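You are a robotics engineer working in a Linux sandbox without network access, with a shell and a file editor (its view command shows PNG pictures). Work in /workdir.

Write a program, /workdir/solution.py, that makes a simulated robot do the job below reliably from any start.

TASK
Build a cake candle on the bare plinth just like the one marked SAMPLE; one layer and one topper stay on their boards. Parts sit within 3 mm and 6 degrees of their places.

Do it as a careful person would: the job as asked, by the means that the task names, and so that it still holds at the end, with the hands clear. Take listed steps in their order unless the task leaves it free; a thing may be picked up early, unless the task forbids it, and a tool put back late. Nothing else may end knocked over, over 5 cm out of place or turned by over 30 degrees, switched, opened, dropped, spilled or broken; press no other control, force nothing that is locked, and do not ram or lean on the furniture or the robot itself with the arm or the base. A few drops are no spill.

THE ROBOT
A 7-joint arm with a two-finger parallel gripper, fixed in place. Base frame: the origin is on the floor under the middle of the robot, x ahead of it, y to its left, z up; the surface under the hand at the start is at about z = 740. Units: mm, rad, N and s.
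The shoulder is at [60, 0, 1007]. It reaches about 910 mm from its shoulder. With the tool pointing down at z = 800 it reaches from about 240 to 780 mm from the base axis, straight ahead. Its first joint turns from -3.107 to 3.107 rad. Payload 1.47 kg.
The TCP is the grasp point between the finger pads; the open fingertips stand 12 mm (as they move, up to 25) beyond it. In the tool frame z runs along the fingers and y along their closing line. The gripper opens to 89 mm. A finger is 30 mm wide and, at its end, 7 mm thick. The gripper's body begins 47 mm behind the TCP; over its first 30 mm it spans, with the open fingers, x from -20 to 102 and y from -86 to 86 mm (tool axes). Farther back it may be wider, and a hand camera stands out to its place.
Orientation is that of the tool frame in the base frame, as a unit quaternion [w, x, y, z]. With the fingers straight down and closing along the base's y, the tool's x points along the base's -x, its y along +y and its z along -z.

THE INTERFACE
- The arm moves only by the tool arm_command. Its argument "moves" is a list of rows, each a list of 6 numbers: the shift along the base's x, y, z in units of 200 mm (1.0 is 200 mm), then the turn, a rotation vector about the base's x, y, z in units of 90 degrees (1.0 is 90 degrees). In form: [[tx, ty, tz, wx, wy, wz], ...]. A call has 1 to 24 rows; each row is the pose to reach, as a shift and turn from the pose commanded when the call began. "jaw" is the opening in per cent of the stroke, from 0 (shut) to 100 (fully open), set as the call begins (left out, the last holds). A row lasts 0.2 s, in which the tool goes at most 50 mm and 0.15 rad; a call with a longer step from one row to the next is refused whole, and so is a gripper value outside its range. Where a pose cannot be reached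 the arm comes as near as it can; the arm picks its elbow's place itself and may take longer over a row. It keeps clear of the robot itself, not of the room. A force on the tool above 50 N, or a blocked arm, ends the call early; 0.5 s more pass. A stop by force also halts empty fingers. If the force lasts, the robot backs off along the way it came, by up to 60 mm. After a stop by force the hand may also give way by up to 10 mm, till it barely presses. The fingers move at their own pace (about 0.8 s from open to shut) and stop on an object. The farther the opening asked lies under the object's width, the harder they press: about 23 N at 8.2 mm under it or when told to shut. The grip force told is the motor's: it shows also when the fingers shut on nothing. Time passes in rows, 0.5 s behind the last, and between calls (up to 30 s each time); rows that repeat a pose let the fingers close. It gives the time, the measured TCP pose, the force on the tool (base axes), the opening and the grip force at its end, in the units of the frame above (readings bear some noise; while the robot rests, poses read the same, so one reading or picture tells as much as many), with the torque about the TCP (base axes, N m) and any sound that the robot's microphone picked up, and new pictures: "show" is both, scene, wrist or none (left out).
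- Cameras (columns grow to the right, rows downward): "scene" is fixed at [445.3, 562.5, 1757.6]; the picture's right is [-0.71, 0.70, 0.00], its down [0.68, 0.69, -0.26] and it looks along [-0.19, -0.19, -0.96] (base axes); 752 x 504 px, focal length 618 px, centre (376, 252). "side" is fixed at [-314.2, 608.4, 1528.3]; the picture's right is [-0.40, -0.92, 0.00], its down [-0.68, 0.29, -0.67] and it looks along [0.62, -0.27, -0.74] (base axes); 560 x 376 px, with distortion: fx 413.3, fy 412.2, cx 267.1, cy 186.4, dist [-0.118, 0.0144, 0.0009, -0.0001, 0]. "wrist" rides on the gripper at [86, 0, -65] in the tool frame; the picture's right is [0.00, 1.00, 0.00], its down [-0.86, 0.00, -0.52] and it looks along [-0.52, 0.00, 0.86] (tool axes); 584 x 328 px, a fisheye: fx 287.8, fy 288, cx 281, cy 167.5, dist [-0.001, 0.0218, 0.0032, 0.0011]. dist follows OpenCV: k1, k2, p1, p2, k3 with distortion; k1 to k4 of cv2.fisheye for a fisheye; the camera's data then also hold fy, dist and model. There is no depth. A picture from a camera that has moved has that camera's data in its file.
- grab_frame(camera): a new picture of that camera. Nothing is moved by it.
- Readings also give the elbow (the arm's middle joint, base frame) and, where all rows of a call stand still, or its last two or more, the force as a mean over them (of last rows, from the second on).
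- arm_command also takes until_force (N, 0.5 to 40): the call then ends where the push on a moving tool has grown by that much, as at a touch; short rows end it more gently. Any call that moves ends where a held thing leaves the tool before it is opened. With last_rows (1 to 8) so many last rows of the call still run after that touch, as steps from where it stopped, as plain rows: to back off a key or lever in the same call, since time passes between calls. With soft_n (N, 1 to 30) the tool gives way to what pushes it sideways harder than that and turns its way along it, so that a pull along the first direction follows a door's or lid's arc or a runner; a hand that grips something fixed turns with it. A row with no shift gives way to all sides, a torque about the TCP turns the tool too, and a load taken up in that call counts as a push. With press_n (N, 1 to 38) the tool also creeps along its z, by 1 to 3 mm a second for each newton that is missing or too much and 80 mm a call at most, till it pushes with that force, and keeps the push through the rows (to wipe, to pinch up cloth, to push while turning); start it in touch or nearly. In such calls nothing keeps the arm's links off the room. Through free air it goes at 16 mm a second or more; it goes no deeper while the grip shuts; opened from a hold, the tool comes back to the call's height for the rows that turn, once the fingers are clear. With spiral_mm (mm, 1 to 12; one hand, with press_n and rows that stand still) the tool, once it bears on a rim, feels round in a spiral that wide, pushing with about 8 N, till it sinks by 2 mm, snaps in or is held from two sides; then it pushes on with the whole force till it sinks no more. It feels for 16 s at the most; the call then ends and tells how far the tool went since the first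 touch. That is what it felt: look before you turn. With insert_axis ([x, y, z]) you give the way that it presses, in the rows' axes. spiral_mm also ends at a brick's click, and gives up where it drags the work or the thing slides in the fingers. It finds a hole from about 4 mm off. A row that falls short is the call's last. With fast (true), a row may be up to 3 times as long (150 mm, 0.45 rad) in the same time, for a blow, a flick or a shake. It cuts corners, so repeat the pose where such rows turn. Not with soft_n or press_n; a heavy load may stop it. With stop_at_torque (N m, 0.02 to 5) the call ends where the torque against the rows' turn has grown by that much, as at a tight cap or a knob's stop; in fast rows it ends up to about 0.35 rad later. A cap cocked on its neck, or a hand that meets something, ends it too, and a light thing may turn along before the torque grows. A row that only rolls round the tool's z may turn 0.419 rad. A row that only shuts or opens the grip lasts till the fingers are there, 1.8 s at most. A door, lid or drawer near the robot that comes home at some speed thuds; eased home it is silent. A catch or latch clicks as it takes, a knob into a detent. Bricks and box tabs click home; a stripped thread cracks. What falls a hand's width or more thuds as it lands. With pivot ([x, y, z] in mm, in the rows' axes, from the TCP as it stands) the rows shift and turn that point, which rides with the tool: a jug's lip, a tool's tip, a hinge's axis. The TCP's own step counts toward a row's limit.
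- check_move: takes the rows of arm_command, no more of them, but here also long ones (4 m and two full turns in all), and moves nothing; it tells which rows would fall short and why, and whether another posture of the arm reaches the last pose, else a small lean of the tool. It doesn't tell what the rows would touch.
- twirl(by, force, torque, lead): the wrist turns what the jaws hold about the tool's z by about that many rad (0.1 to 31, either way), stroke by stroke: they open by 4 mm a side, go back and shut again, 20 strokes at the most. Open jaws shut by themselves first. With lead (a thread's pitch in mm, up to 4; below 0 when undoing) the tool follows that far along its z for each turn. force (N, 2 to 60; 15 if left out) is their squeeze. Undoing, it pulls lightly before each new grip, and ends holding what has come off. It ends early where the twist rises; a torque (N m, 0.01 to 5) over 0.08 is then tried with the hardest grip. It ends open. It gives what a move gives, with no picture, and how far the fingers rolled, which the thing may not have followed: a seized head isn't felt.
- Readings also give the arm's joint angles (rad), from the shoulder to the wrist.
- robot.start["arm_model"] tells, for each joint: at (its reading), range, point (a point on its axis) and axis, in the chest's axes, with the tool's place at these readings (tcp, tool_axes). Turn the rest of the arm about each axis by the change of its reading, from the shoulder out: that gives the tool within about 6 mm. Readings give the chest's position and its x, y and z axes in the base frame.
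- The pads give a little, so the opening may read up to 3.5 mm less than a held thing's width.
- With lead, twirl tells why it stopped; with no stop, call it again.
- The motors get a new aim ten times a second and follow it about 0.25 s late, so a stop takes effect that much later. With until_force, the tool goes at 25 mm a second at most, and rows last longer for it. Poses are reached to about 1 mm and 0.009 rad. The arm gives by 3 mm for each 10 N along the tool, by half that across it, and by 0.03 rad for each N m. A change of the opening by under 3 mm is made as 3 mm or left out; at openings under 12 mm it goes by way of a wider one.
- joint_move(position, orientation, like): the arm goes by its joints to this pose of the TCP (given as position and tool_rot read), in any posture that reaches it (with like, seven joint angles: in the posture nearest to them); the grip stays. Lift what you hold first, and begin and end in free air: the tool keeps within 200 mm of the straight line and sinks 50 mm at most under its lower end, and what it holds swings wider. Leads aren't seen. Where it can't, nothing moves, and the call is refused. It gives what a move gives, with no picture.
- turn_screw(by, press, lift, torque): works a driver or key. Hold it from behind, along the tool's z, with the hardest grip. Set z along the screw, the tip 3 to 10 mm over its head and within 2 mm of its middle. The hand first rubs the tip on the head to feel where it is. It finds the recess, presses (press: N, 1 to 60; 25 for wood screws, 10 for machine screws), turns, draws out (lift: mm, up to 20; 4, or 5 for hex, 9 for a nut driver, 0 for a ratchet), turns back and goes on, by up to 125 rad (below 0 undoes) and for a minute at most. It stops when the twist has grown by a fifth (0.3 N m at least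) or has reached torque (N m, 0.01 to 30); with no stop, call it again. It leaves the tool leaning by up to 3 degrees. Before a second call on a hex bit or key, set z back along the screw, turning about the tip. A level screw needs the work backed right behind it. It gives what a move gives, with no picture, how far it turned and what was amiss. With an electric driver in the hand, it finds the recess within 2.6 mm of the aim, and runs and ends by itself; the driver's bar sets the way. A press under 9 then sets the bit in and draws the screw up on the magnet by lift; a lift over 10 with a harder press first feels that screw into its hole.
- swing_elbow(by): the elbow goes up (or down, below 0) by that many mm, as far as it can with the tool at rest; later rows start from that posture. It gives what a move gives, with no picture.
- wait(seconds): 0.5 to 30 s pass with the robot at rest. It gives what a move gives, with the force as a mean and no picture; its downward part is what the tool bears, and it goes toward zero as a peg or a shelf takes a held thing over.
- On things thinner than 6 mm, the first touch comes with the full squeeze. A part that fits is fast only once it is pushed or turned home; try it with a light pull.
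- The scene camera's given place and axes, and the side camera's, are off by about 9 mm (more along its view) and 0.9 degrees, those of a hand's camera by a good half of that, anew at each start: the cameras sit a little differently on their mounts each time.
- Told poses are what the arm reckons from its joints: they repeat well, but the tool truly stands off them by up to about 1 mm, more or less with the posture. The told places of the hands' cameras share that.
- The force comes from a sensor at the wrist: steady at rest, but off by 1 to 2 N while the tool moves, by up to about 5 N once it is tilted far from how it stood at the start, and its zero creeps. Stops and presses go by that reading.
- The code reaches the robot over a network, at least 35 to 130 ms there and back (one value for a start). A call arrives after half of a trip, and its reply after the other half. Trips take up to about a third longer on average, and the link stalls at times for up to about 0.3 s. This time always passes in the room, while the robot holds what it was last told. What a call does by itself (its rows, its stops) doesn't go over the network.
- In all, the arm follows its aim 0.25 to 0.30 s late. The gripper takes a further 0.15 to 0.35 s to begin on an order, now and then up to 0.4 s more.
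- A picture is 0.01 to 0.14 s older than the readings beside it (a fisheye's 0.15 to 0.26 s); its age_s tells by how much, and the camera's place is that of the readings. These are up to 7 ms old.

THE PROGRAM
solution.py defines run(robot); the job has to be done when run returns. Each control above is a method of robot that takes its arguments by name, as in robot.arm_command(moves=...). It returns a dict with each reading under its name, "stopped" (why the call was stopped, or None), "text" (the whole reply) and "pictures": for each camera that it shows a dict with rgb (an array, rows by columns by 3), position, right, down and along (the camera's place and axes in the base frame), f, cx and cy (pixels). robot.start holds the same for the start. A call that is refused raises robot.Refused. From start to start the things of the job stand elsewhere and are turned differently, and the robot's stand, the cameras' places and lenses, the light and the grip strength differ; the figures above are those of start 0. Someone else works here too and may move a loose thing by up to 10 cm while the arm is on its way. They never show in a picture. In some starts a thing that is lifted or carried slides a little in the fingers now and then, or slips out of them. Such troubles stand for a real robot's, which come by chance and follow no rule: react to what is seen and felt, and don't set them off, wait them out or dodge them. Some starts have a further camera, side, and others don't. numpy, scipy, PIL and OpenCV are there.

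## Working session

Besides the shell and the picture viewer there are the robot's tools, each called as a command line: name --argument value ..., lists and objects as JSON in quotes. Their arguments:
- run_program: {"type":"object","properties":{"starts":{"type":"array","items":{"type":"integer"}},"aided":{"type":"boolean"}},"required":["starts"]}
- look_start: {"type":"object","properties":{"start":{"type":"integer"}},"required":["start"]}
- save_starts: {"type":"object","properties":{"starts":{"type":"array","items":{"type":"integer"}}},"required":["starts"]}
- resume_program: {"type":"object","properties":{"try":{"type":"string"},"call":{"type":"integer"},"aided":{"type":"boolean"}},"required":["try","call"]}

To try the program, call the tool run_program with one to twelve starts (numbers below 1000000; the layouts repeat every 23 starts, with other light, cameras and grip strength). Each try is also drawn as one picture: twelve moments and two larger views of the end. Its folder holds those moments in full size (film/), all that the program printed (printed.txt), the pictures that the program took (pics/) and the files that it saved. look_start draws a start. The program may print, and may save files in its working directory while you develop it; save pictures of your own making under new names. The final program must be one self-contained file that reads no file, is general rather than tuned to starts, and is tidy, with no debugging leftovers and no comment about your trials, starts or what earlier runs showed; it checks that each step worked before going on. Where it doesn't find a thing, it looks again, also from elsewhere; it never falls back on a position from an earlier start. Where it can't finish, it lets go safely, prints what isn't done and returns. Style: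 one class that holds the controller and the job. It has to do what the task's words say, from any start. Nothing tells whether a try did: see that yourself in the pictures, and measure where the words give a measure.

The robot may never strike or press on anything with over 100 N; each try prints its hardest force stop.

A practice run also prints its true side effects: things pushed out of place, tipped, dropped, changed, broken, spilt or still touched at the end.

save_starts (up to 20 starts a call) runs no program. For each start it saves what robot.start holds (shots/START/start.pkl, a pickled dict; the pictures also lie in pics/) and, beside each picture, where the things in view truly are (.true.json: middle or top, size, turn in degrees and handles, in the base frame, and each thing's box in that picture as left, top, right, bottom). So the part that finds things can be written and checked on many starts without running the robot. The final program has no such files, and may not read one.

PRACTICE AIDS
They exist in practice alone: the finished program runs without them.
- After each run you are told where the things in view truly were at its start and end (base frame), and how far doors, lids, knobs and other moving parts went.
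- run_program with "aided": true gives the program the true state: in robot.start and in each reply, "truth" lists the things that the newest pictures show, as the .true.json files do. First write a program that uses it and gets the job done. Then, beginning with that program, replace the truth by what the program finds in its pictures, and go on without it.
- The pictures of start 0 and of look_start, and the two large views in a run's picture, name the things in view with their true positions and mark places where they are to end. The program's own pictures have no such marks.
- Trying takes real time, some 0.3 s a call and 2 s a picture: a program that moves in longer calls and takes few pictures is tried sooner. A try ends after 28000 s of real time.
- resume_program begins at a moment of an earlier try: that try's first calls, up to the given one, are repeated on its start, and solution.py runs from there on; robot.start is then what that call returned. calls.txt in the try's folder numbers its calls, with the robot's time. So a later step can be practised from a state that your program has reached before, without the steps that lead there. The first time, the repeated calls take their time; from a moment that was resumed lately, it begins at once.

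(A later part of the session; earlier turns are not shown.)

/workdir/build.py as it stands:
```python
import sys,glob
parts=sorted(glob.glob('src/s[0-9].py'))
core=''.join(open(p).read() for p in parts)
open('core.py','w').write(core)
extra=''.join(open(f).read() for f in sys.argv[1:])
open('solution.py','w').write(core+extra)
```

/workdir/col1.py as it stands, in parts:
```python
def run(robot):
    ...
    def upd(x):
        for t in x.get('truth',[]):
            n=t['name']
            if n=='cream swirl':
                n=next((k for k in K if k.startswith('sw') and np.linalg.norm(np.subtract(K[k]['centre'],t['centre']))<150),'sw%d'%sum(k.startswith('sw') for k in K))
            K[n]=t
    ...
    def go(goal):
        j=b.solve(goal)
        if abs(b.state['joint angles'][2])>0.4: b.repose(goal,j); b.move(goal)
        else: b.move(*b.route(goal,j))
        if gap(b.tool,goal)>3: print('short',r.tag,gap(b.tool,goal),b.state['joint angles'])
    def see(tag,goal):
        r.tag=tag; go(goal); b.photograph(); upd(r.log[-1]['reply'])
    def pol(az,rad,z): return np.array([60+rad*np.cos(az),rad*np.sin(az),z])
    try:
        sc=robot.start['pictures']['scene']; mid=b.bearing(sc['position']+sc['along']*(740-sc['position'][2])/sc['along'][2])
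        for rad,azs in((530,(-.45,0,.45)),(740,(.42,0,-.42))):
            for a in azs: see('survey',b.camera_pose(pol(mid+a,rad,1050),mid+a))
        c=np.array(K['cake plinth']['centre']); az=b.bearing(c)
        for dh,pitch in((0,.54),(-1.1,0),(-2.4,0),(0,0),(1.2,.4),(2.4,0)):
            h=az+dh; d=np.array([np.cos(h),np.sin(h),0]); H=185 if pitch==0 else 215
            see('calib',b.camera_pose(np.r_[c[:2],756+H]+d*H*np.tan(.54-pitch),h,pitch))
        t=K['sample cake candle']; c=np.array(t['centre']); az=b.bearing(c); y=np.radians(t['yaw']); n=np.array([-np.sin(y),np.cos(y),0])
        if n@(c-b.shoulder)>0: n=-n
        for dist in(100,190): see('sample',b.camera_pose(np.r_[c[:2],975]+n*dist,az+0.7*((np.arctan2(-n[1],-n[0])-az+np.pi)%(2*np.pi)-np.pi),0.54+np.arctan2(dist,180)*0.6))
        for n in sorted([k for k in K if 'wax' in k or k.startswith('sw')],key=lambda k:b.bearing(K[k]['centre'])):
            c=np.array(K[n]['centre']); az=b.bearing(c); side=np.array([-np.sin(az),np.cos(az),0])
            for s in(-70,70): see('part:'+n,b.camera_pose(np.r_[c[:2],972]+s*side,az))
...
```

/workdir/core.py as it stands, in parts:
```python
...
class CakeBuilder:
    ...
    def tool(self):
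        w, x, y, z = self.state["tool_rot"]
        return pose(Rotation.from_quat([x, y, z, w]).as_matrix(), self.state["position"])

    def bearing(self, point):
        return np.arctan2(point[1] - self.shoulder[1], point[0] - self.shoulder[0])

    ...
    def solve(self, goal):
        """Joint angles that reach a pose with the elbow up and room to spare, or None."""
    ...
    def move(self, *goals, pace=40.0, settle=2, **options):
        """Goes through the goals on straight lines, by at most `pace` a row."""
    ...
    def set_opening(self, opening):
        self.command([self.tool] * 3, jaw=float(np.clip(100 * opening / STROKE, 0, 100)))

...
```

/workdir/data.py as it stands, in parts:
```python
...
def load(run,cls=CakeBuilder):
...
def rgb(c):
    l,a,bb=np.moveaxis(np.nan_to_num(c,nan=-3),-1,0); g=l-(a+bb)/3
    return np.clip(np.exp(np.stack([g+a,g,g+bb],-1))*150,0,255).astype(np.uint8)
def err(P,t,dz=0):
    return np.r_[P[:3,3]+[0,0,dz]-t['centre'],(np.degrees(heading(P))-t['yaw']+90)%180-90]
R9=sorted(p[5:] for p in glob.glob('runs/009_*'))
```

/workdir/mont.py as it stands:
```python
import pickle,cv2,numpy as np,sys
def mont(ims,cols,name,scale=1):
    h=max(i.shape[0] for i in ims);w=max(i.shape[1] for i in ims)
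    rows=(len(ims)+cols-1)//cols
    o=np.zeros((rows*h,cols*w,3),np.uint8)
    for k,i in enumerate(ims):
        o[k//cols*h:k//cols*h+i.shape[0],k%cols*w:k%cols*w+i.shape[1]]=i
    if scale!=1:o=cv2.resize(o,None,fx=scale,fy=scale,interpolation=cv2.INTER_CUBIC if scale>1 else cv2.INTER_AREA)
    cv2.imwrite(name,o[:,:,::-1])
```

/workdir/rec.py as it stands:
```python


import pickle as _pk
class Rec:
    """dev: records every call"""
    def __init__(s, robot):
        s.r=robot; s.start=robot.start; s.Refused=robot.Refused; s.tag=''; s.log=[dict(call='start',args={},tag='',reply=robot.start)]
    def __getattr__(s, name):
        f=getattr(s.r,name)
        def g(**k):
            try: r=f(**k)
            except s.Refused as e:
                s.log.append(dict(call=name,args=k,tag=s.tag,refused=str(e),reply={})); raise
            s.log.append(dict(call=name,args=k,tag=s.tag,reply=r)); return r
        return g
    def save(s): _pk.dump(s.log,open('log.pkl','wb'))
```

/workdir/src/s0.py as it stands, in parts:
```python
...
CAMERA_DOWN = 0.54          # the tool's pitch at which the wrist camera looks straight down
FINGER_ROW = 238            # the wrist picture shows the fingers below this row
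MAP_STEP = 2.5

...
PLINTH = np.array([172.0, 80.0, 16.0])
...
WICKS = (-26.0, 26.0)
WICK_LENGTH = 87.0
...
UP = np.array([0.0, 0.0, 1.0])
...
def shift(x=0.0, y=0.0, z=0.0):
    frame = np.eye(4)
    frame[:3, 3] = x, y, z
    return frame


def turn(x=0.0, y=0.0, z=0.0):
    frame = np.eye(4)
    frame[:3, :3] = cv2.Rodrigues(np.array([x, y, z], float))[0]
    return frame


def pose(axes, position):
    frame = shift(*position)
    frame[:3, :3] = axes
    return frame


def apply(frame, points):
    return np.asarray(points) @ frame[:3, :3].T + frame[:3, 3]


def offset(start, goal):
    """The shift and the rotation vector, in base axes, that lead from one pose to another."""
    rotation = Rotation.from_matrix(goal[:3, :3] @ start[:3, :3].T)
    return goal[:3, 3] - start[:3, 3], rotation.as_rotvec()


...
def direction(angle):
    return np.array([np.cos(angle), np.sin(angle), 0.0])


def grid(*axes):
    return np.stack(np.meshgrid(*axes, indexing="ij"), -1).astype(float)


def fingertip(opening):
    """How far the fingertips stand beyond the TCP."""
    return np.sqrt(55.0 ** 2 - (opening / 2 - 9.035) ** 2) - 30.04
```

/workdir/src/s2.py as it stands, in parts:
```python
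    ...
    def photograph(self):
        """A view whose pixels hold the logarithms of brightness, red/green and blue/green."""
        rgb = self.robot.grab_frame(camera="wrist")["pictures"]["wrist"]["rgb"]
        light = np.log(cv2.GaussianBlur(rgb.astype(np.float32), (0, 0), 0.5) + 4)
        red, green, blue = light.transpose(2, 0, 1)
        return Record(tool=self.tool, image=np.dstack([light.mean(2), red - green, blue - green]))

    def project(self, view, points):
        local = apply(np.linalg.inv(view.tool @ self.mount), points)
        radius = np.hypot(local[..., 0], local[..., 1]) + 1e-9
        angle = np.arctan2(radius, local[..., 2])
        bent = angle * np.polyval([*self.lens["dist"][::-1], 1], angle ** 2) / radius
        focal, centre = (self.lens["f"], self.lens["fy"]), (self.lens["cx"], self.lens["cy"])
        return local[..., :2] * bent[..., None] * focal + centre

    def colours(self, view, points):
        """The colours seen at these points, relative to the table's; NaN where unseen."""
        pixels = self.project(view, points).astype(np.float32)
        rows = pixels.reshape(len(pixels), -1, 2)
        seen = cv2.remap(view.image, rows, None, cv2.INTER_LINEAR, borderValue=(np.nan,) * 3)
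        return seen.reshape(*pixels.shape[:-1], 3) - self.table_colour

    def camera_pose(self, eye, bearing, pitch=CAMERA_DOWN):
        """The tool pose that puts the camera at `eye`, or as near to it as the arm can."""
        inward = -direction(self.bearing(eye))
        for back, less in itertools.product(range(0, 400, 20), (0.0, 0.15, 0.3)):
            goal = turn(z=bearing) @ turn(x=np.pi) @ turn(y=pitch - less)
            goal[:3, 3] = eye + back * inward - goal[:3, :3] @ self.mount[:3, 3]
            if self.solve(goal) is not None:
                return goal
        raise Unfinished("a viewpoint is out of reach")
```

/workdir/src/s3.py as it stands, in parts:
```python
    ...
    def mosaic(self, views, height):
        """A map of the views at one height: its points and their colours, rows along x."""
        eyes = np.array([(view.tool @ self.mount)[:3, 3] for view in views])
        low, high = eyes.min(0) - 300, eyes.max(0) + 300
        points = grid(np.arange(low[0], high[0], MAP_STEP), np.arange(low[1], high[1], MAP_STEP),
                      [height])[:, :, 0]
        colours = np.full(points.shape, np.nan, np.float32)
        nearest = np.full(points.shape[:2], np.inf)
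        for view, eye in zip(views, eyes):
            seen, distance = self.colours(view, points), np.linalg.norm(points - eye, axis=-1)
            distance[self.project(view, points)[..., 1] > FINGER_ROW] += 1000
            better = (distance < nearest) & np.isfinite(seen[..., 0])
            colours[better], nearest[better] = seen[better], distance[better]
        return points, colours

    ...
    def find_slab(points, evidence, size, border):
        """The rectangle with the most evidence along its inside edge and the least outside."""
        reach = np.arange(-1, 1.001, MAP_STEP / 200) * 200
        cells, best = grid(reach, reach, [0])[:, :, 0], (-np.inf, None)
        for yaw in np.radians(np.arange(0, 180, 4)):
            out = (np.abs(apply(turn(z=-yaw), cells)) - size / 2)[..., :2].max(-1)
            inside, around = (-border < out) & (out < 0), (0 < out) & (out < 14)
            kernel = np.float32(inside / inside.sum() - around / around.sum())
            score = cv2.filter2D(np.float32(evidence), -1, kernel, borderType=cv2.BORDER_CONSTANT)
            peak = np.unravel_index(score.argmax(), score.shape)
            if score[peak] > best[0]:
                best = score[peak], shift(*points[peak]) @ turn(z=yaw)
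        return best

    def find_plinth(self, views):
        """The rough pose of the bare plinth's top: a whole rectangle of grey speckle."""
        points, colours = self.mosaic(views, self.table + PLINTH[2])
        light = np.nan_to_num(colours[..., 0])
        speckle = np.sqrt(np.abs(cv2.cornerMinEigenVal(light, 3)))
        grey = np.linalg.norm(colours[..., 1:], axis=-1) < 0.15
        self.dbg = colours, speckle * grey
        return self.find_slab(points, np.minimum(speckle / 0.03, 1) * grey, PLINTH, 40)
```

View /workdir/v/a.png

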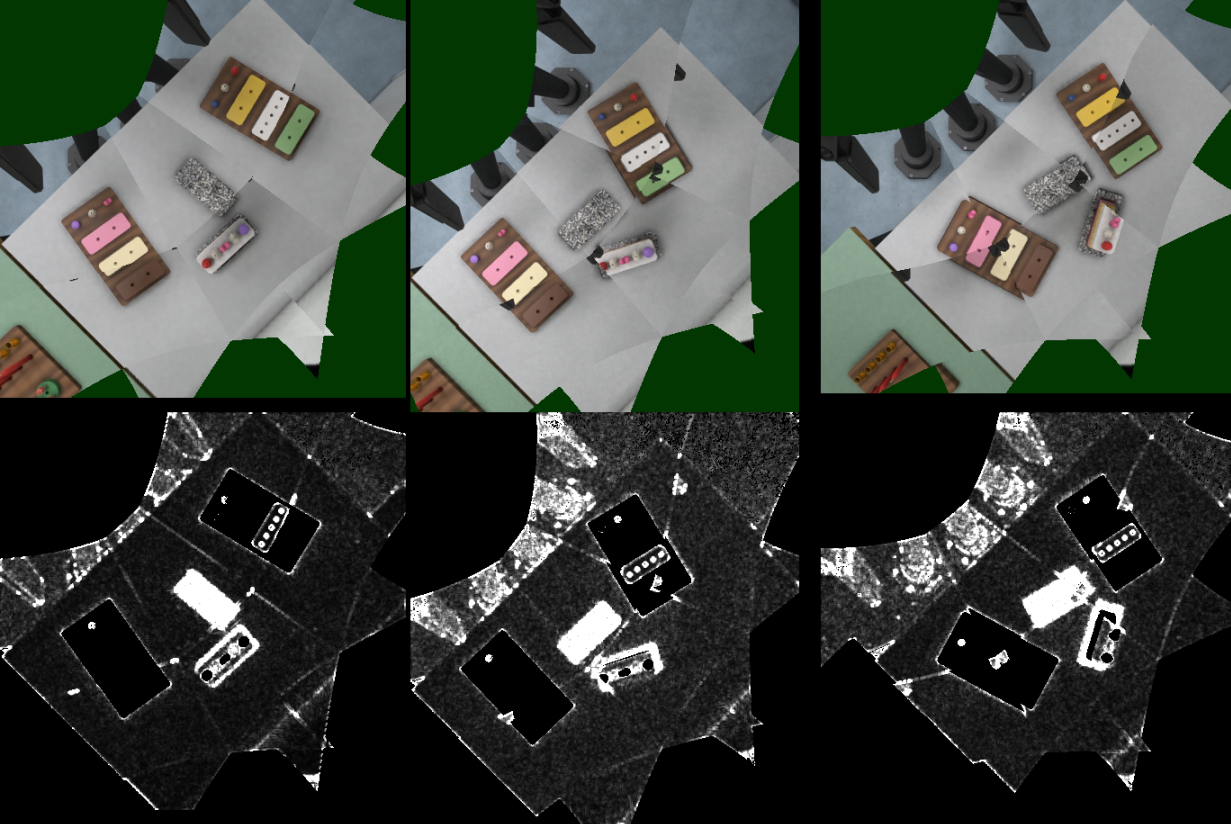

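```bash
cd /workdir && python3 - <<'E'
s=open('src/s0.py').read()
s=s.replace('FINGER_ROW = 238            # the wrist picture shows the fingers below this row\n','')
s=s.replace('''def fingertip(opening):''','''def box_points(low, high, step):
    """Points on the faces of a box."""
    counts = np.ceil(np.subtract(high, low) / step).astype(int) + 1
    points = grid(*map(np.linspace, low, high, counts)).reshape(-1, 3)
    return points[((points == low) | (points == high)).any(1)]


def fingertip(opening):''')
s+='''def hand_boxes(opening):
    """The hand as boxes (low corner, high corner) in the tool frame, the fingers first."""
    half, tip = opening / 2, fingertip(opening)
    one_side = np.array([[(-15, half, tip - 14), (15, half + 8, tip)],
                         [(-15, half, tip - 36), (15, half + 16, tip - 14)],
                         [(-20, half, -47), (20, half + 42, tip - 36)]])
    other_side = np.sort(one_side * (1, -1, 1), axis=1)
    body = [[(-20, -86, -77), (102, 86, -47)], [(-45, -86, -290), (110, 86, -77)]]
    return np.concatenate([one_side, other_side, body])


'''
open('src/s0.py','w').write(s)
s=open('src/s2.py').read()
s=s.replace('''        return Record(tool=self.tool, image=np.dstack([light.mean(2), red - green, blue - green]))
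''','''        image = np.dstack([light.mean(2), red - green, blue - green])
        return Record(tool=self.tool, opening=self.state["gripper_width"], image=image)
''')
s=s.replace('''    def camera_pose(''','''    def rays(self, view, pixels):
        """The camera's place and the unit directions of these pixels."""
        focal, centre = (self.lens["f"], self.lens["fy"]), (self.lens["cx"], self.lens["cy"])
        plane = (pixels - centre) / focal
        angle = bent = np.linalg.norm(plane, axis=-1, keepdims=True) + 1e-9
        for _ in range(6):
            angle = bent / np.polyval([*self.lens["dist"][::-1], 1], angle ** 2)
        local = np.concatenate([plane * np.sin(angle) / bent, np.cos(angle)], -1)
        camera = view.tool @ self.mount
        return camera[:3, 3], local @ camera[:3, :3].T

    def ground_points(self, view, pixels, height):
        eye, rays = self.rays(view, pixels)
        return eye + rays * (height - eye[2]) / rays[..., 2:]

    def without(self, view, *things, fingers=True):
        """A copy of a view in which the fingers and these convex clouds of points are unseen."""
        image, clouds = view.image.copy(), list(things)
        if fingers:
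            for low, high in hand_boxes(view.opening)[[0, 1, 3, 4]]:
                clouds.append(apply(view.tool, box_points(low - 8, high + 8, 12)))
        for cloud in clouds:
            outline = cv2.convexHull(np.int32(self.project(view, cloud).round()))
            cv2.fillConvexPoly(image, outline, (np.nan,) * 3)
        return Record(tool=view.tool, opening=view.opening, image=image)

    def camera_pose(''')
open('src/s2.py','w').write(s)
s=open('src/s3.py').read()
s=s.replace('''            seen, distance = self.colours(view, points), np.linalg.norm(points - eye, axis=-1)
            distance[self.project(view, points)[..., 1] > FINGER_ROW] += 1000
''','''            seen = self.colours(self.without(view), points)
            distance = np.linalg.norm(points - eye, axis=-1)
''')
i=s.index('        grey = np.linalg')
s=s[:i]+'''        grey = (np.linalg.norm(colours[..., 1:], axis=-1) < 0.15) & (light > -1.0)
        evidence = np.clip(speckle / 0.04 - 0.6, 0, 1) * grey
        return self.find_slab(points, evidence, PLINTH, 40)

    def texture(self, view, frame, size, step):
        """The view's fine pattern of brightness on the xy plane of a frame; zero where unseen."""
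        axes = [np.arange(-side / 2, side / 2 + 0.01, step) for side in size]
        light = self.colours(view, apply(frame, grid(*axes, [0])[:, :, 0]))[..., 0]
        seen = np.isfinite(light)

        def blurred(radius):
            total = cv2.GaussianBlur(np.nan_to_num(light), (0, 0), radius / step)
            return total / (cv2.GaussianBlur(np.float32(seen), (0, 0), radius / step) + 1e-6)

        return np.where(seen, blurred(0.6) - blurred(3.0), 0)

    def match_granite(self, views, top, slack):
        """Pixels at which pairs of views show the same spots of the plinth's top."""
        step, half, size = 0.5, 20, np.array([240, 150])
        slack, matches = int(slack / step), []
        maps = [self.texture(self.without(view), top, size, step) for view in views]
        spots = grid(np.arange(-66, 67, 22), (-22, 0, 22)).reshape(-1, 2)
        for first, second in itertools.combinations(range(len(views)), 2):
            pairs = []
            for spot in spots:
                row, column = np.int32((spot + size / 2) / step)
                patch, area = (maps[index][row - r:row + r + 1, column - r:column + r + 1]
                               for index, r in ((first, half), (second, half + slack)))
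                score = cv2.matchTemplate(area, patch, cv2.TM_CCOEFF_NORMED)
                found = peak(score)
                if patch.all() and score.max() > 0.6 and found is not None:
                    pairs.append([[*spot, 0], [*(spot + (found - slack) * step), 0]])
            if len(pairs) >= 4:
                points = apply(top, pairs)
                matches.append([(views[index], self.project(views[index], points[:, side]))
                                for side, index in enumerate((first, second))])
        return matches

    def calibrate(self, views, top):
        """Finds the camera's mount and the height at which all views of the granite agree."""
        def disagreement(change, mount, matches):
            self.mount = mount @ shift(*change[:3]) @ turn(*change[3:6] / 100)
            spots = [[self.ground_points(view, pixels, top[2, 3] + change[6])
                      for view, pixels in match] for match in matches]
            return np.concatenate([(first - second)[:, :2].ravel() for first, second in spots])

        for slack in (26, 4, 2):
            mount, matches = self.mount, self.match_granite(views, top, slack)
            if len(matches) < len(views):
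                return None
            fit = optimize.least_squares(disagreement, np.zeros(7), loss="cauchy",
                                         f_scale=slack / 8, args=(mount, matches))
            error = np.median(np.abs(disagreement(fit.x, mount, matches)))
            top = shift(z=fit.x[6]) @ top
        self.dbg = error, len(matches)
        return top if error < 0.5 else None

    def find_wicks(self, views, top):
        """The exact pose of the plinth's top, from its two cream wicks over the grey stone."""
        heights = np.arange(20, WICK_LENGTH - 5, 6)
        for slack, step in ((24, 1.0), (3, 0.2)):
            span, feet = np.arange(-slack, slack + 0.01, step), []
            for along in WICKS:
                points = apply(top, grid(span + along, span, heights))
                cream = [-self.colours(view, points)[..., 2] for view in views]
                votes = np.nan_to_num(np.clip(cream, 0, 0.2)).mean((0, 3))
                votes = cv2.GaussianBlur(votes, (0, 0), 0.8 / step)
                if peak(votes) is None or votes.max() < 0.06:
                    return None
                feet.append(apply(top, [*(peak(votes) * step - slack + (along, 0)), 0]))
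            line = feet[1] - feet[0]
            top = shift(*np.mean(feet, 0)) @ turn(z=np.arctan2(line[1], line[0]))
        self.dbg += np.linalg.norm(line), votes.max()
        return top if abs(np.linalg.norm(line) - np.ptp(WICKS)) < 1.5 else None

'''
s=s.replace('''            peak = np.unravel_index(score.argmax(), score.shape)
            if score[peak] > best[0]:
                best = score[peak], shift(*points[peak]) @ turn(z=yaw)''','''            if score.max() > best[0]:
                best = score.max(), shift(*points.reshape(-1, 3)[score.argmax()]) @ turn(z=yaw)''')
open('src/s3.py','w').write(s)
s=open('src/s0.py').read()
s=s.replace('''def box_points(''','''def peak(score):
    """The row and column of a map's maximum, to a fraction of a cell; None if on the border."""
    row, column = np.unravel_index(score.argmax(), score.shape)
    if not (0 < row < score.shape[0] - 1 and 0 < column < score.shape[1] - 1):
        return None
    before, middle, after = np.c_[score[row - 1:row + 2, column], score[row, column - 1:column + 2]]
    return (row, column) + (before - after) / (2 * (before + after - 2 * middle) - 1e-12)


def box_points(''')
open('src/s0.py','w').write(s)
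E
python3 build.py; cat >> data.py <<'E'
def prep(run,verbose=False,cls=CakeBuilder):
    b,V,K=load(run,cls); S=[v for v in V if v.tag=='survey']; t=time.time()
    b.table_colour=np.median(np.concatenate([v.image[40:210:4,100:-100:4].reshape(-1,3) for v in S]),0)
    import os
    if os.path.exists(f'runs/{run}/cal.pkl') and not verbose:
        b.mount,b.plinth=pickle.load(open(f'runs/{run}/cal.pkl','rb')); b.table=b.plinth[2,3]-16; return b,V,K
    sc,P=b.find_plinth(S); m0=b.mount; C=[v for v in V if v.tag=='calib']
    T=b.calibrate(C,P); W=b.find_wicks(C,T); d=offset(m0,b.mount)
    if verbose: print(run[-3:],np.round(sc,2),err(P,K['cake plinth'],35).round(),d[0].round(1),np.degrees(d[1]).round(1),np.round(b.dbg,2),err(W,K['cake plinth'],35),round(time.time()-t,1))
    b.plinth=W; b.table=W[2,3]-16; pickle.dump((b.mount,W),open(f'runs/{run}/cal.pkl','wb'))
    return b,V,K
E
python3 -c "
from data import *
for r in R9: prep(r,True)"
```

```text
100 0.74 [ 4. -6.  0.  2.] [ 0.9 -0.9  2.4] [0.3 0.1 1.4] [ 0.12 15.   52.2   0.09] [ 0.67 -0.12  0.09 -1.23] 2.1
101 0.63 [ 4. -4.  0. -2.] [-1.3  4.6 -2.4] [0.3 0.1 0.1] [ 0.11 15.   51.14  0.09] [ 0.7   0.93 -0.4  -0.84] 1.7
102 0.59 [ 0. -3.  0.  7.] [  0.5   1.4 -14.1] [-0.1  0.1 -0.7] [ 0.15 15.   52.54  0.09] [-0.51 -0.6   1.97  0.44] 1.7
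103 0.74 [2. 2. 0. 1.] [ 3.5 -0.6 -4.5] [ 0.2  0.  -1. ] [ 0.17 15.   51.83  0.1 ] [-0.5   0.65 -1.27  0.53] 1.8
104 0.63 [-10.  -0.   0.   5.] [ 4.1  3.  -4.4] [-0.4  0.3 -0.5] [ 0.13 15.   51.55  0.09] [ 0.04 -0.71 -0.17  0.21] 1.8
105 0.74 [ 4. -4.  0. -2.] [-1.9 -5.4  3.4] [0.2 0.4 0. ] [ 0.1  15.   51.84  0.08] [0.5  0.12 0.91 0.6 ] 1.8
106 0.73 [-1.  6.  0.  1.] [-0.1  0.1 -1.1] [-0.5 -0.4 -0.7] [ 0.08 15.   52.08  0.08] [0.49 0.43 0.27 0.55] 1.6
107 0.7 [-3. -3.  0. -2.] [ 1.1 -0.  -6.5] [ 0.3  0.5 -0.3] [ 0.12 15.   52.65  0.09] [-0.85  0.55  0.74  0.09] 1.7
108 0.75 [ 5.  1.  0. -2.] [-0.3 -1.  -5.5] [ 0.3 -0.3 -0.9] [ 0.11 15.   51.62  0.09] [ 0.71  0.42 -1.02  0.96] 1.8
109 0.59 [ 5. -1.  0.  3.] [-5.1 -3.  -2.3] [ 0.   0.2 -1.6] [ 0.15 15.   51.2   0.09] [0.4  0.12 0.52 1.12] 2.0
110 0.77 [-7. -4.  0. -1.] [ 8.2 -0.1  0.3] [-0.4  0.2 -0.3] [ 0.11 15.   52.55  0.09] [-0.24  1.13  0.01  0.36] 1.8
113 0.76 [-3.  0.  0.  0.] [-0.8 -3.4  6. ] [-0.2  0.1 -1.3] [ 0.17 15.   52.11  0.08] [-0.27  1.58 -0.92  0.37] 1.8
```

```bash
cd /workdir && cat > t5.py <<'E'
from data import *
ims=[]
for run in ('009_start101','009_start109'):
    b,V,K=prep(run); C=[v for v in V if v.tag=='calib']
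    A=[];B=[]
    for v in C:
        for w in WICKS:
            foot=apply(b.plinth,[w,0,0]); eye=(v.tool@b.mount)[:3,3]; u=np.cross(foot-eye,UP);u/=np.linalg.norm(u)
            g=grid(np.arange(95,-5,-.4),np.arange(-8,8,.16)); P=foot+g[...,:1]*UP+g[...,1:]*u
            c=b.colours(v,P); a=rgb(c); y=np.repeat(np.clip(np.nan_to_num(-c[...,2])*1000,0,255).astype(np.uint8)[...,None],3,2)
            for im in(a,y): im[::8,50]=(255,0,0)
            A.append(a);B.append(y)
    ims+=A+B
mont(ims,12,'v/a.png')
E
python3 t5.py
```

```text
(no output)
```

View /workdir/v/a.png

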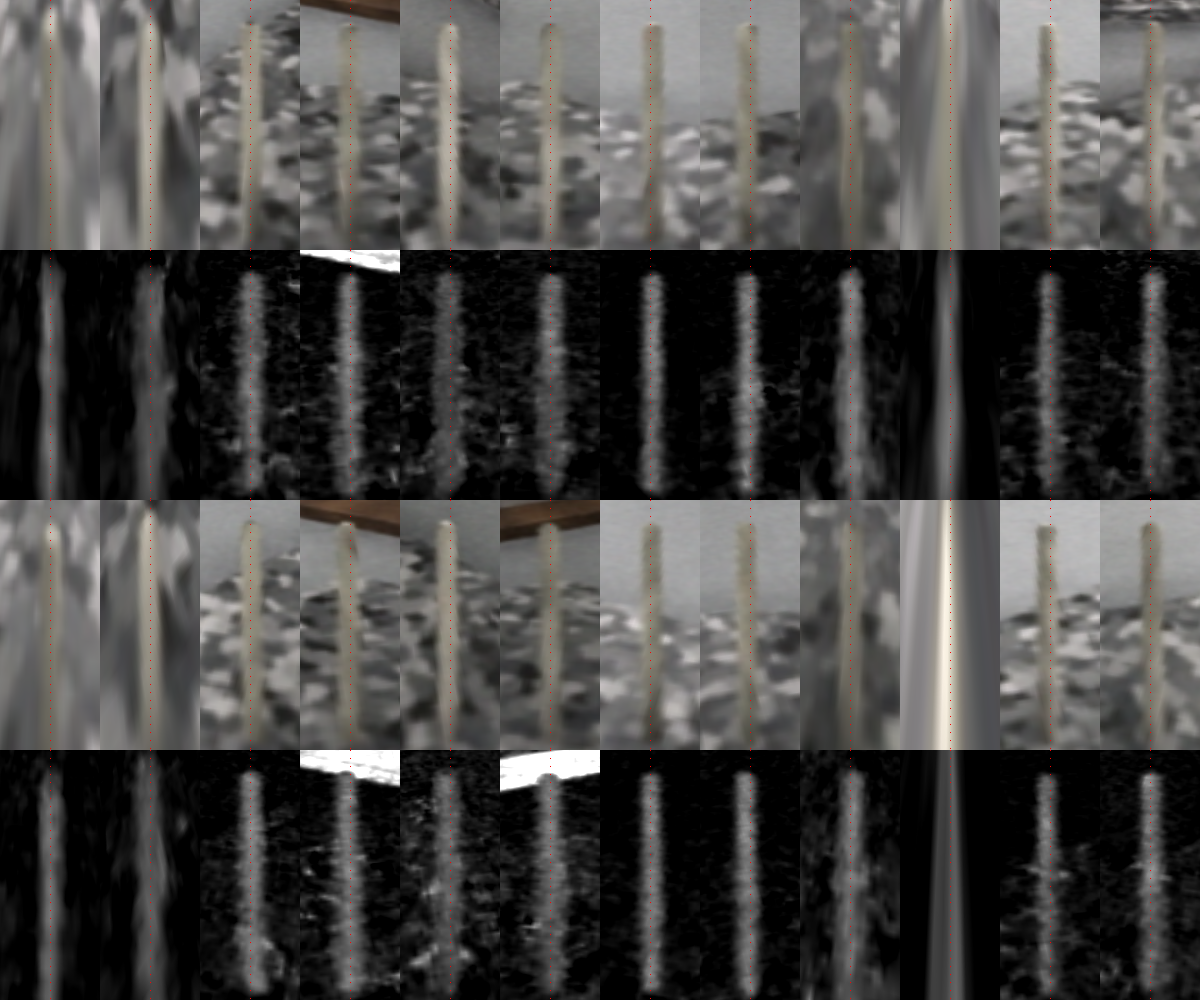

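```bash
cd /workdir && sed -i 's/for slack, step in ((24, 1.0), (3, 0.2)):/for slack, step in ((24, 1.0), (7, 0.35)):/; s/np.clip(cream, 0, 0.2)/np.clip(cream, 0.02, 0.1)/; s|(0, 0), 0.8 / step)|(0, 0), 1.5 / step)|; s/votes.max() < 0.06/votes.max() < 0.045/' src/s3.py && python3 build.py && python3 -c "
from data import *
for r in R9: prep(r,True)" | cut -d']' -f4-
cat > t6.py <<'E'
from data import *
ims=[]
for run in ('009_start101','009_start102','009_start106','009_start113'):
    b,V,K=prep(run)
    for n in('brown wax layer','white wax layer'):
      for v in [v for v in V if v.tag=='part:'+n]:
        t=K[n]; F=shift(*t['centre'])@shift(z=6)@turn(z=np.radians(t['yaw']))
        c=b.colours(v,apply(F,grid(np.arange(-36,36,.4),np.arange(-80,80,.4),[0])[:,:,0][...,[1,0,2]]))
        ims.append(rgb(c+[.5*(n[0]=='b')-.2*(n[0]=='w'),0,0]))
mont(ims,4,'v/a.png',0.9)
E
python3 t6.py
```

```text
 [ 0.12 15.   52.33  0.08] [ 0.72 -0.16  0.09 -1.34] 1.9
 [ 0.11 15.   51.19  0.07] [ 0.71  0.87 -0.4  -0.87] 1.9
 [ 0.15 15.   52.59  0.07] [-0.55 -0.64  1.97  0.5 ] 2.0
 [ 0.17 15.   51.91  0.08] [-0.5   0.56 -1.27  0.57] 2.0
 [ 0.13 15.   51.62  0.07] [ 0.06 -0.74 -0.17  0.25] 1.8
 [ 0.1  15.   51.79  0.07] [0.54 0.07 0.91 0.5 ] 1.9
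 [ 0.08 15.   52.18  0.07] [0.49 0.35 0.27 0.62] 1.8
 [ 0.12 15.   52.65  0.07] [-0.79  0.55  0.74  0.14] 1.8
 [ 0.11 15.   51.63  0.07] [ 0.74  0.41 -1.02  0.76] 1.8
 [ 0.15 15.   51.25  0.07] [0.33 0.06 0.52 1.23] 1.9
 [ 0.11 15.   52.67  0.07] [-0.25  1.09  0.01  0.29] 1.8
 [ 0.17 15.   52.16  0.07] [-0.2   1.55 -0.92  0.36] 1.8
```

View /workdir/v/a.png

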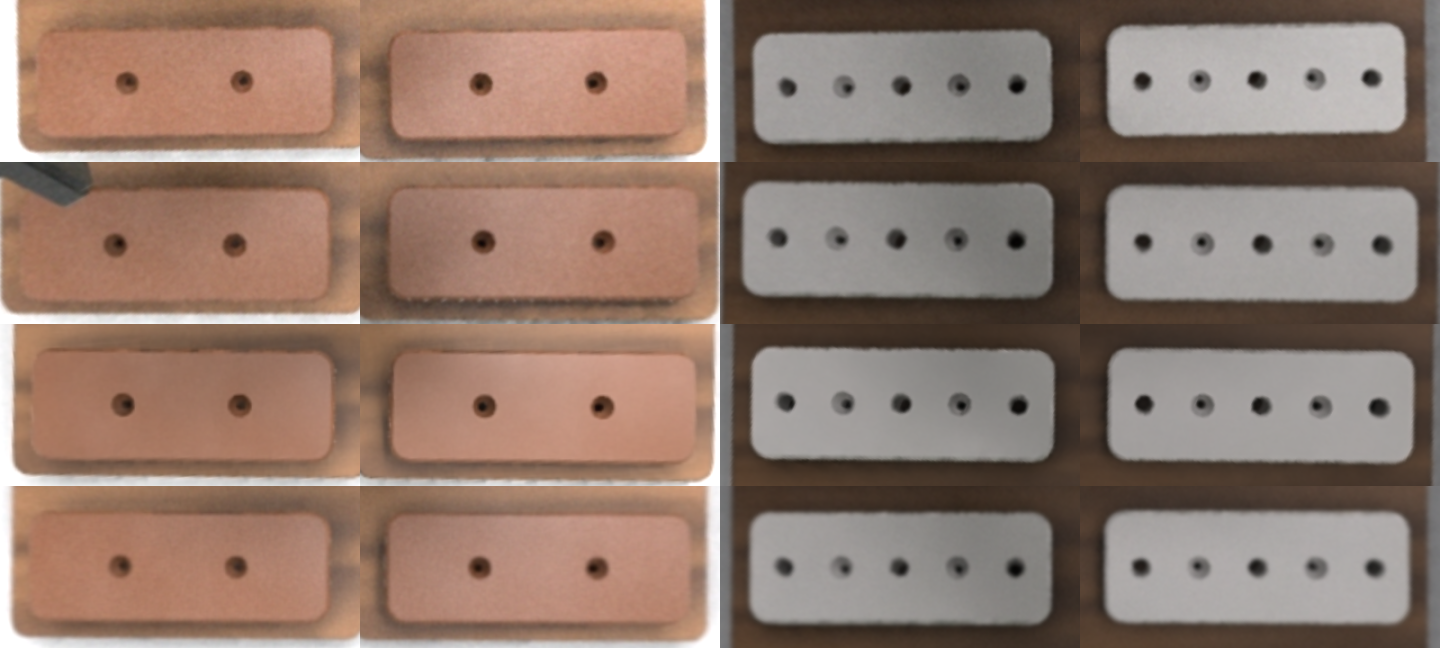

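```bash
cd /workdir && sed -i 's/T=b.calibrate(C,P);/T=b.calibrate(C+S,P);/' data.py && python3 -c "
from data import *
for r in R9: prep(r,True)" | cut -d']' -f2-
```

```text
 [ 1.  -2.5  2.8] [ 0.6 -0.1  0.1] [ 0.24 45.   52.18  0.07] [ 0.44 -0.14  0.46  0.05] 3.8
 [ 0.1  4.3 -7.7] [ 0.4  0.2 -0.2] [ 0.25 54.   51.91  0.07] [ 0.72  0.77  1.3  -0.5 ] 4.3
 [ -1.    2.  -10.4] [-0.1  0.  -0.5] [ 0.21 55.   51.96  0.07] [-0.55 -0.61  1.09  0.28] 4.6
 [ 3.4  0.9 -6.9] [0.1 0.2 0. ] [ 0.32 57.   51.88  0.08] [-0.33  0.37  0.23 -0.58] 5.2
 [ 5.6  4.5 -6.6] [-0.3  0.2  0.1] [ 0.21 55.   52.15  0.07] [ 0.2  -0.73  0.55 -0.25] 4.8
 [-0.9 -5.   2.1] [0.2 0.3 0.4] [ 0.15 36.   52.08  0.07] [0.7  0.13 1.33 0.04] 4.2
 [-0.2  1.1 -1.3] [-0.4 -0.4 -0.3] [ 0.12 45.   52.17  0.07] [0.54 0.32 0.55 0.3 ] 4.3
 [-0.   0.2 -3.2] [ 0.4  0.3 -0.5] [ 0.24 50.   52.04  0.07] [-0.8   0.51  0.54  0.37] 4.5
 [ 1.1  0.2 -7.9] [ 0.2 -0.4 -0.2] [ 0.16 54.   52.02  0.07] [0.88 0.43 0.19 0.08] 4.1
 [-3.4 -0.5 -6.5] [-0.2  0.2  0. ] [ 0.26 54.   51.93  0.07] [ 0.57  0.15  1.67 -0.55] 4.3
 [7.4 0.7 2. ] [-0.3  0.1 -0.1] [ 0.16 46.   52.31  0.07] [-0.19  1.08 -0.21  0.17] 3.8
 [-0.3 -1.5  6.3] [ 0.2 -0.1 -0.8] [ 0.17 44.   52.2   0.07] [-0.05  1.42 -0.82  0.16] 3.8
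```

```bash
cd /workdir && cat > t7.py <<'E'
from data import *
import collections
C=collections.defaultdict(list)
for run in R9:
    b,V,K=prep(run)
    for v in V:
        eye=(v.tool@b.mount)[:3,3]; w=b.without(v)
        for n,t in K.items():
            c=np.array(t['centre']); F=shift(*c)@turn(z=np.radians(t['yaw']))
            if np.linalg.norm((c-eye)[:2])>200: continue
            if 'wax layer' in n: P=apply(F,grid(np.arange(-55,56,5),(-17,-10,10,17),[6]))
            elif 'board' in n: P=apply(F,grid((-78,-74,74,78),np.arange(-130,131,10),[1])); n='wood'
            elif n=='cake plinth': P=apply(F,grid(np.arange(-75,76,5),np.arange(-30,31,5),[-35]))
            elif 'sample' in n:
                s=np.sign(apply(np.linalg.inv(F),eye)[1]); 
                if abs(apply(np.linalg.inv(F),eye)[1])<110: continue
                for k,m in enumerate('brown pink yellow cream white'.split()):
                    x=b.colours(w,apply(F,grid(np.arange(-50,51,3),[25*s],[-29+12*k]))).reshape(-1,3)
                    if np.isfinite(x).all(): C['side '+m].append(x)
                continue
            else:
                P=apply(F,grid(np.arange(-6,6.1,1.5),np.arange(-4,4.1,1),[0,4])); P[...,2]+=762-c[2]; n=n[:2] if n[:2]=='sw' else n
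            x=b.colours(w,P).reshape(-1,3)
            if np.isfinite(x).all(): C[n].append(x)
        if v.tag=='calib':
            x=b.colours(w,apply(b.plinth,grid(np.arange(-80,81,5),(-52,52),[-16]))).reshape(-1,3); C['table'].append(x[np.isfinite(x[:,0])])
for n,v in sorted(C.items()):
    x=np.concatenate(v); m=np.array([np.median(i,0) for i in v if len(i)])
    print('%-17s%4d'%(n,len(v)),*[np.percentile(x[:,k],[5,50,95]) for k in range(3)],' med sd',m.std(0))
E
python3 t7.py
```

```text
brown wax layer    20 [-0.75 -0.59 -0.44] [0.26 0.33 0.37] [-0.24 -0.19 -0.12]  med sd [0.08 0.03 0.03]
cake plinth        92 [-0.83 -0.31  0.09] [-0.01  0.01  0.03] [-0.05 -0.01  0.01]  med sd [0.1 0.  0. ]
cream wax layer    24 [0.19 0.32 0.43] [0.06 0.07 0.07] [-0.2  -0.19 -0.17]  med sd [0.06 0.   0.01]
green wax layer    21 [-0.31 -0.15  0.02] [-0.25 -0.23 -0.19] [-0.39 -0.36 -0.31]  med sd [0.09 0.01 0.02]
pink wax layer     40 [0.06 0.18 0.29] [0.38 0.41 0.44] [0.13 0.15 0.16]  med sd [0.06 0.02 0.01]
side brown         18 [-1.48 -1.29 -0.96] [0.2  0.35 0.42] [-0.31 -0.2  -0.07]  med sd [0.11 0.06 0.07]
side cream         18 [-0.21 -0.09 -0.01] [0.07 0.08 0.1 ] [-0.31 -0.24 -0.22]  med sd [0.06 0.01 0.02]
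side pink          18 [-0.48 -0.34 -0.25] [0.41 0.46 0.49] [0.08 0.14 0.17]  med sd [0.07 0.03 0.03]
side white         18 [-0.07  0.04  0.12] [0.02 0.03 0.04] [-0.05 -0.03 -0.01]  med sd [0.05 0.   0.01]
side yellow        18 [-0.52 -0.38 -0.26] [0.19 0.21 0.26] [-0.93 -0.78 -0.49]  med sd [0.07 0.02 0.14]
sw                131 [-0.5   0.06  0.33] [0.04 0.05 0.08] [-0.14 -0.08 -0.06]  med sd [0.14 0.   0.01]
table              72 [-0.39 -0.15  0.03] [-0.02 -0.    0.01] [-0.02  0.    0.01]  med sd [0.07 0.   0.  ]
wax blueberry      56 [-0.93 -0.63 -0.37] [-0.29 -0.22 -0.15] [0.39 0.46 0.52]  med sd [0.11 0.01 0.01]
wax heart          71 [-0.65 -0.21  0.08] [0.66 0.76 0.85] [0.29 0.34 0.39]  med sd [0.16 0.03 0.01]
wax macaron        66 [-0.23  0.02  0.15] [0.23 0.27 0.31] [0.44 0.49 0.54]  med sd [0.1  0.01 0.01]
wax strawberry     55 [-1.17 -0.86 -0.56] [0.93 1.21 1.34] [-0.18 -0.08  0.01]  med sd [0.12 0.04 0.03]
white wax layer    24 [0.08 0.28 0.39] [0.01 0.02 0.03] [-0.02 -0.01 -0.  ]  med sd [0.09 0.   0.  ]
yellow wax layer   36 [-0.3  -0.12  0.02] [0.17 0.18 0.19] [-0.92 -0.82 -0.65]  med sd [0.09 0.   0.06]
```

```bash
cd /workdir && python3 - <<'E'
s=open('col1.py').read()
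i=s.index("        for dh,pitch in(")
s=s[:i]+'''        for dh,pitch,lat,H in((0,.54,70,215),(-1.2,0,0,185),(-2.4,0,0,200),(0,-.15,0,200),(0,.54,-70,215),(1.2,.3,0,205),(2.4,0,0,185)):
            h=az+dh
            see('calib',b.camera_pose(np.r_[c[:2],756+H]+direction(h)*H*np.tan(.54-pitch)+lat*direction(h+np.pi/2),h,pitch))
        rng=np.random.default_rng(int(c[0]))
        def up(p,h): 
            g=shift(*p)@turn(z=h)@turn(x=np.pi)
            return g if np.cos(h-b.bearing(p))>0 else g@turn(z=np.pi)
        def drop(n,w,zt,spot,H,moving,dh):
            t=K[n]; c=np.array(t['centre']); h=np.radians(t['yaw']); z0=t['foot_top_z'][0]
            if t['tilt']<30 and 'wax' in n[:3]: z0+=9
            r.tag='pick'; go(up([c[0],c[1],890],h)); b.set_opening(w+14); g=up([c[0],c[1],z0+zt+fingertip(w)],h); b.move(g); b.set_opening(0); b.move(shift(z=110)@g)
            if b.state['gripper_width']<5: print(n,'missed'); b.set_opening(89); return
            d=direction(rng.uniform(0,6.28)); g=up([spot[0],spot[1],740+H+zt+fingertip(w)],h+dh)
            if b.solve(g) is None: print('far');b.set_opening(89);return
            go(shift(*(-d*50*moving+[0,0,max(0,130-H)]))@g); b.move(shift(*(-d*50*moving))@g)
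            b.move(shift(*(d*60*moving))@g,pace=25,settle=5,jaw=100)
            b.move(pose(b.tool[:3,:3],[*b.tool[:2,3],900]))
            see('drop0:'+n,b.camera_pose(np.r_[spot[:2],1020],b.bearing(spot)))
            cand=[t for t in r.log[-1]['reply']['truth'] if t['name']==K[n]['name']]
            if not cand: print(n,'gone'); return
            K[n]=t=min(cand,key=lambda t:np.linalg.norm(np.subtract(t['centre'][:2],spot[:2]))); c=np.array(t['centre']); az=b.bearing(c); keep=dict(K)
            print(n[-10:],'H',H,'mv',moving,'went',int(np.linalg.norm(c[:2]-spot[:2])),'tilt',t['tilt'],t['foot_top_z'])
            for s in(-70,70): see('drop:'+n,b.camera_pose(np.r_[c[:2],972]+s*direction(az+np.pi/2),az))
            K.update(keep)
        pl=np.array(K['cake plinth']['centre']); a0=b.bearing(pl)
        tops=[k for k in K if k[:3]=='wax' or k[:2]=='sw']
        for k,n in enumerate(tops):
            drop(n,13 if 'heart' in n else 22,3,pol(a0-.3+.12*k,440+30*(k%2),0),[130,45][(k+int(c[0]))%2],int(rng.random()<.7),rng.uniform(-1,1))
        for n,m in(('pink wax layer','cream wax layer'),('yellow wax layer','white wax layer')):
            p=np.array(K[m]['centre'])*.55+.45*np.array(K[n]['centre']); drop(n,50,2,p,70,0,rng.uniform(-.6,.6))
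    finally:
        r.save()
'''
s=s.replace("n=next((k for k in K if k.startswith('sw') and np.linalg.norm(np.subtract(K[k]['centre'],t['centre']))<150),'sw%d'%sum(k.startswith('sw') for k in K))","n=next((k for k in K if k.startswith('sw') and np.linalg.norm(np.subtract(K[k]['centre'],t['centre']))<20),'sw%d'%sum(k.startswith('sw') for k in K))")
open('col2.py','w').write(s)
E
python3 build.py rec.py col2.py
```

```text
(no output)
```

run_program --starts '[111,114,115]' --aided true

```text
start 111: the program ran to its end; ended at 243 s after 153 calls; force stops 0; side effects: none; picture: runs/010_start111/film.png
truly, at the start (base frame, mm): cake plinth middle [335.0, 493.0, 791.0], turned -40.0 degrees; brown wax layer middle [611.0, 313.0, 758.0], turned -64.0 degrees; pink wax layer middle [467.0, 243.0, 758.0], turned -64.0 degrees; yellow wax layer middle [91.0, 564.0, 758.0], turned -48.0 degrees; cream wax layer middle [539.0, 278.0, 758.0], turned -64.0 degrees; white wax layer middle [151.0, 618.0, 758.0], turned -48.0 degrees; cream swirl middle [42.0, 520.0, 761.0], turned -48.0 degrees; cream swirl middle [407.0, 214.0, 761.0], turned -64.0 degrees; wax macaron middle [430.0, 168.0, 756.0], turned -64.0 degrees; wax heart middle [385.0, 261.0, 759.0], turned -64.0 degrees; wax strawberry middle [7.0, 559.0, 759.0], turned -48.0 degrees; macaron layer board middle [508.0, 263.0, 751.0], turned -64.0 degrees
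truly, at the end (base frame, mm): cake plinth middle [335.0, 493.0, 791.0], turned -40.0 degrees; brown wax layer middle [609.0, 312.0, 758.0], turned -64.0 degrees; pink wax layer middle [501.0, 257.0, 766.0], turned 120.0 degrees; yellow wax layer middle [122.0, 591.0, 767.0], turned -70.0 degrees; cream wax layer middle [538.0, 277.0, 758.0], turned -64.0 degrees; white wax layer middle [151.0, 617.0, 758.0], turned -48.0 degrees; cream swirl middle [351.0, 326.0, 750.0], turned -133.0 degrees; cream swirl middle [363.0, 360.0, 749.0], turned 165.0 degrees; wax macaron middle [274.0, 355.0, 753.0], turned 107.0 degrees; wax heart middle [273.0, 419.0, 756.0], turned -61.0 degrees; wax strawberry middle [181.0, 424.0, 756.0], turned -58.0 degrees; strawberry layer board middle [126.0, 595.0, 751.0], turned -48.0 degrees; wax blueberry middle [115.0, 451.0, 753.0], turned -75.0 degrees; green wax layer middle [210.0, 671.0, 758.0], turned -48.0 degrees; sample cake candle middle [475.0, 576.0, 791.0], turned -72.0 degrees
sw0 H 45 mv 1 went 35 tilt 90 [736.0, 765.0]
sw1 H 130 mv 1 went 5 tilt 0 [740.0, 758.0]
ax macaron H 45 mv 1 went 27 tilt 0 [740.0, 767.0]
wax heart H 130 mv 1 went 10 tilt 0 [740.0, 772.0]
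strawberry H 45 mv 1 went 22 tilt 0 [740.0, 773.0]
 blueberry H 130 mv 1 went 43 tilt 151 [735.0, 771.0]
 wax layer H 70 mv 0 went 6 tilt 15 [752.0, 780.0]
 wax layer H 70 mv 0 went 2 tilt 12 [751.0, 783.0]

start 114: the program ran to its end; ended at 253 s after 152 calls; force stops 1, the hardest at 50 N; side effects: none; picture: runs/010_start114/film.png
truly, at the start (base frame, mm): cake plinth middle [292.0, 405.0, 791.0], turned -43.0 degrees; brown wax layer middle [585.0, 293.0, 758.0], turned -61.0 degrees; pink wax layer middle [445.0, 216.0, 758.0], turned -61.0 degrees; yellow wax layer middle [112.0, 510.0, 758.0], turned -43.0 degrees; cream wax layer middle [515.0, 254.0, 758.0], turned -61.0 degrees; white wax layer middle [167.0, 568.0, 758.0], turned -43.0 degrees; cream swirl middle [67.0, 462.0, 761.0], turned -43.0 degrees; cream swirl middle [387.0, 184.0, 761.0], turned -61.0 degrees; wax macaron middle [412.0, 139.0, 756.0], turned -61.0 degrees; wax heart middle [362.0, 230.0, 759.0], turned -61.0 degrees; wax strawberry middle [29.0, 497.0, 759.0], turned -43.0 degrees; macaron layer board middle [485.0, 238.0, 751.0], turned -61.0 degrees; wax blueberry middle [104.0, 426.0, 756.0], turned -43.0 degrees; sample cake candle middle [445.0, 580.0, 791.0], turned -51.0 degrees; strawberry layer board middle [144.0, 543.0, 751.0], turned -43.0 degrees; green wax layer middle [222.0, 626.0, 758.0], turned -43.0 degrees
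truly, at the end (base frame, mm): cake plinth middle [292.0, 405.0, 791.0], turned -43.0 degrees; brown wax layer middle [585.0, 293.0, 758.0], turned -61.0 degrees; pink wax layer middle [482.0, 235.0, 768.0], turned -88.0 degrees; yellow wax layer middle [137.0, 538.0, 765.0], turned -43.0 degrees; cream wax layer middle [515.0, 254.0, 758.0], turned -61.0 degrees; white wax layer middle [167.0, 568.0, 758.0], turned -43.0 degrees; cream swirl middle [385.0, 303.0, 749.0], turned 159.0 degrees; cream swirl middle [363.0, 360.0, 765.0], turned -89.0 degrees; wax macaron middle [322.0, 364.0, 767.0], turned 125.0 degrees; wax heart middle [251.0, 404.0, 762.0], turned -122.0 degrees; wax strawberry middle [187.0, 406.0, 750.0], turned 6.0 degrees; strawberry layer board middle [144.0, 543.0, 751.0], turned -43.0 degrees; wax blueberry middle [199.0, 422.0, 753.0], turned 178.0 degrees; green wax layer middle [222.0, 626.0, 758.0], turned -43.0 degrees; sample cake candle middle [445.0, 580.0, 791.0], turned -51.0 degrees
sw0 H 130 mv 0 went 4 tilt 0 [740.0, 758.0]
sw1 H 45 mv 0 went 0 tilt 0 [756.0, 774.0]
ax macaron H 130 mv 0 went 21 tilt 90 [756.0, 778.0]
wax heart H 45 mv 1 went 24 tilt 92 [755.0, 769.0]
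strawberry H 130 mv 1 went 18 tilt 101 [734.0, 767.0]
 blueberry H 45 mv 1 went 51 tilt 174 [739.0, 768.0]
 wax layer H 70 mv 0 went 2 tilt 11 [751.0, 784.0]
 wax layer H 70 mv 0 went 6 tilt 17 [752.0, 778.0]

start 115: the program ran to its end; ended at 242 s after 153 calls; force stops 0; side effects: none; picture: runs/010_start115/film.png
truly, at the start (base frame, mm): cake plinth middle [406.0, 480.0, 791.0], turned -131.0 degrees; brown wax layer middle [548.0, 394.0, 758.0], turned -36.0 degrees; pink wax layer middle [455.0, 264.0, 758.0], turned -36.0 degrees; yellow wax layer middle [150.0, 637.0, 758.0], turned -57.0 degrees; cream wax layer middle [502.0, 329.0, 758.0], turned -36.0 degrees; white wax layer middle [217.0, 681.0, 758.0], turned -57.0 degrees; cream swirl middle [95.0, 600.0, 761.0], turned -57.0 degrees; cream swirl middle [417.0, 210.0, 761.0], turned -36.0 degrees; wax macaron middle [459.0, 180.0, 756.0], turned -36.0 degrees; wax heart middle [374.0, 240.0, 759.0], turned -36.0 degrees; wax strawberry middle [66.0, 644.0, 759.0], turned -57.0 degrees
truly, at the end (base frame, mm): cake plinth middle [406.0, 480.0, 791.0], turned -131.0 degrees; brown wax layer middle [546.0, 392.0, 758.0], turned -36.0 degrees; pink wax layer middle [477.0, 296.0, 767.0], turned -13.0 degrees; yellow wax layer middle [179.0, 657.0, 766.0], turned -63.0 degrees; cream wax layer middle [499.0, 327.0, 758.0], turned -36.0 degrees; white wax layer middle [216.0, 679.0, 758.0], turned -56.0 degrees; cream swirl middle [384.0, 262.0, 761.0], turned -105.0 degrees; cream swirl middle [390.0, 365.0, 748.0], turned 53.0 degrees; wax macaron middle [357.0, 338.0, 751.0], turned 85.0 degrees; wax heart middle [318.0, 399.0, 746.0], turned 8.0 degrees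; wax strawberry middle [219.0, 394.0, 751.0], turned -80.0 degrees; strawberry layer board middle [188.0, 660.0, 751.0], turned -56.0 degrees; wax blueberry middle [223.0, 456.0, 753.0], turned -101.0 degrees; green wax layer middle [283.0, 724.0, 758.0], turned -56.0 degrees; sample cake candle middle [500.0, 621.0, 791.0], turned -53.0 degrees
sw0 H 130 mv 1 went 22 tilt 0 [752.0, 770.0]
sw1 H 45 mv 1 went 40 tilt 128 [731.0, 765.0]
ax macaron H 130 mv 0 went 19 tilt 90 [737.0, 765.0]
wax heart H 45 mv 1 went 6 tilt 92 [739.0, 753.0]
strawberry H 130 mv 1 went 30 tilt 101 [733.0, 768.0]
 blueberry H 45 mv 1 went 16 tilt 180 [740.0, 766.0]
 wax layer H 70 mv 0 went 1 tilt 12 [751.0, 783.0]
 wax layer H 70 mv 0 went 7 tilt 14 [752.0, 780.0]
```

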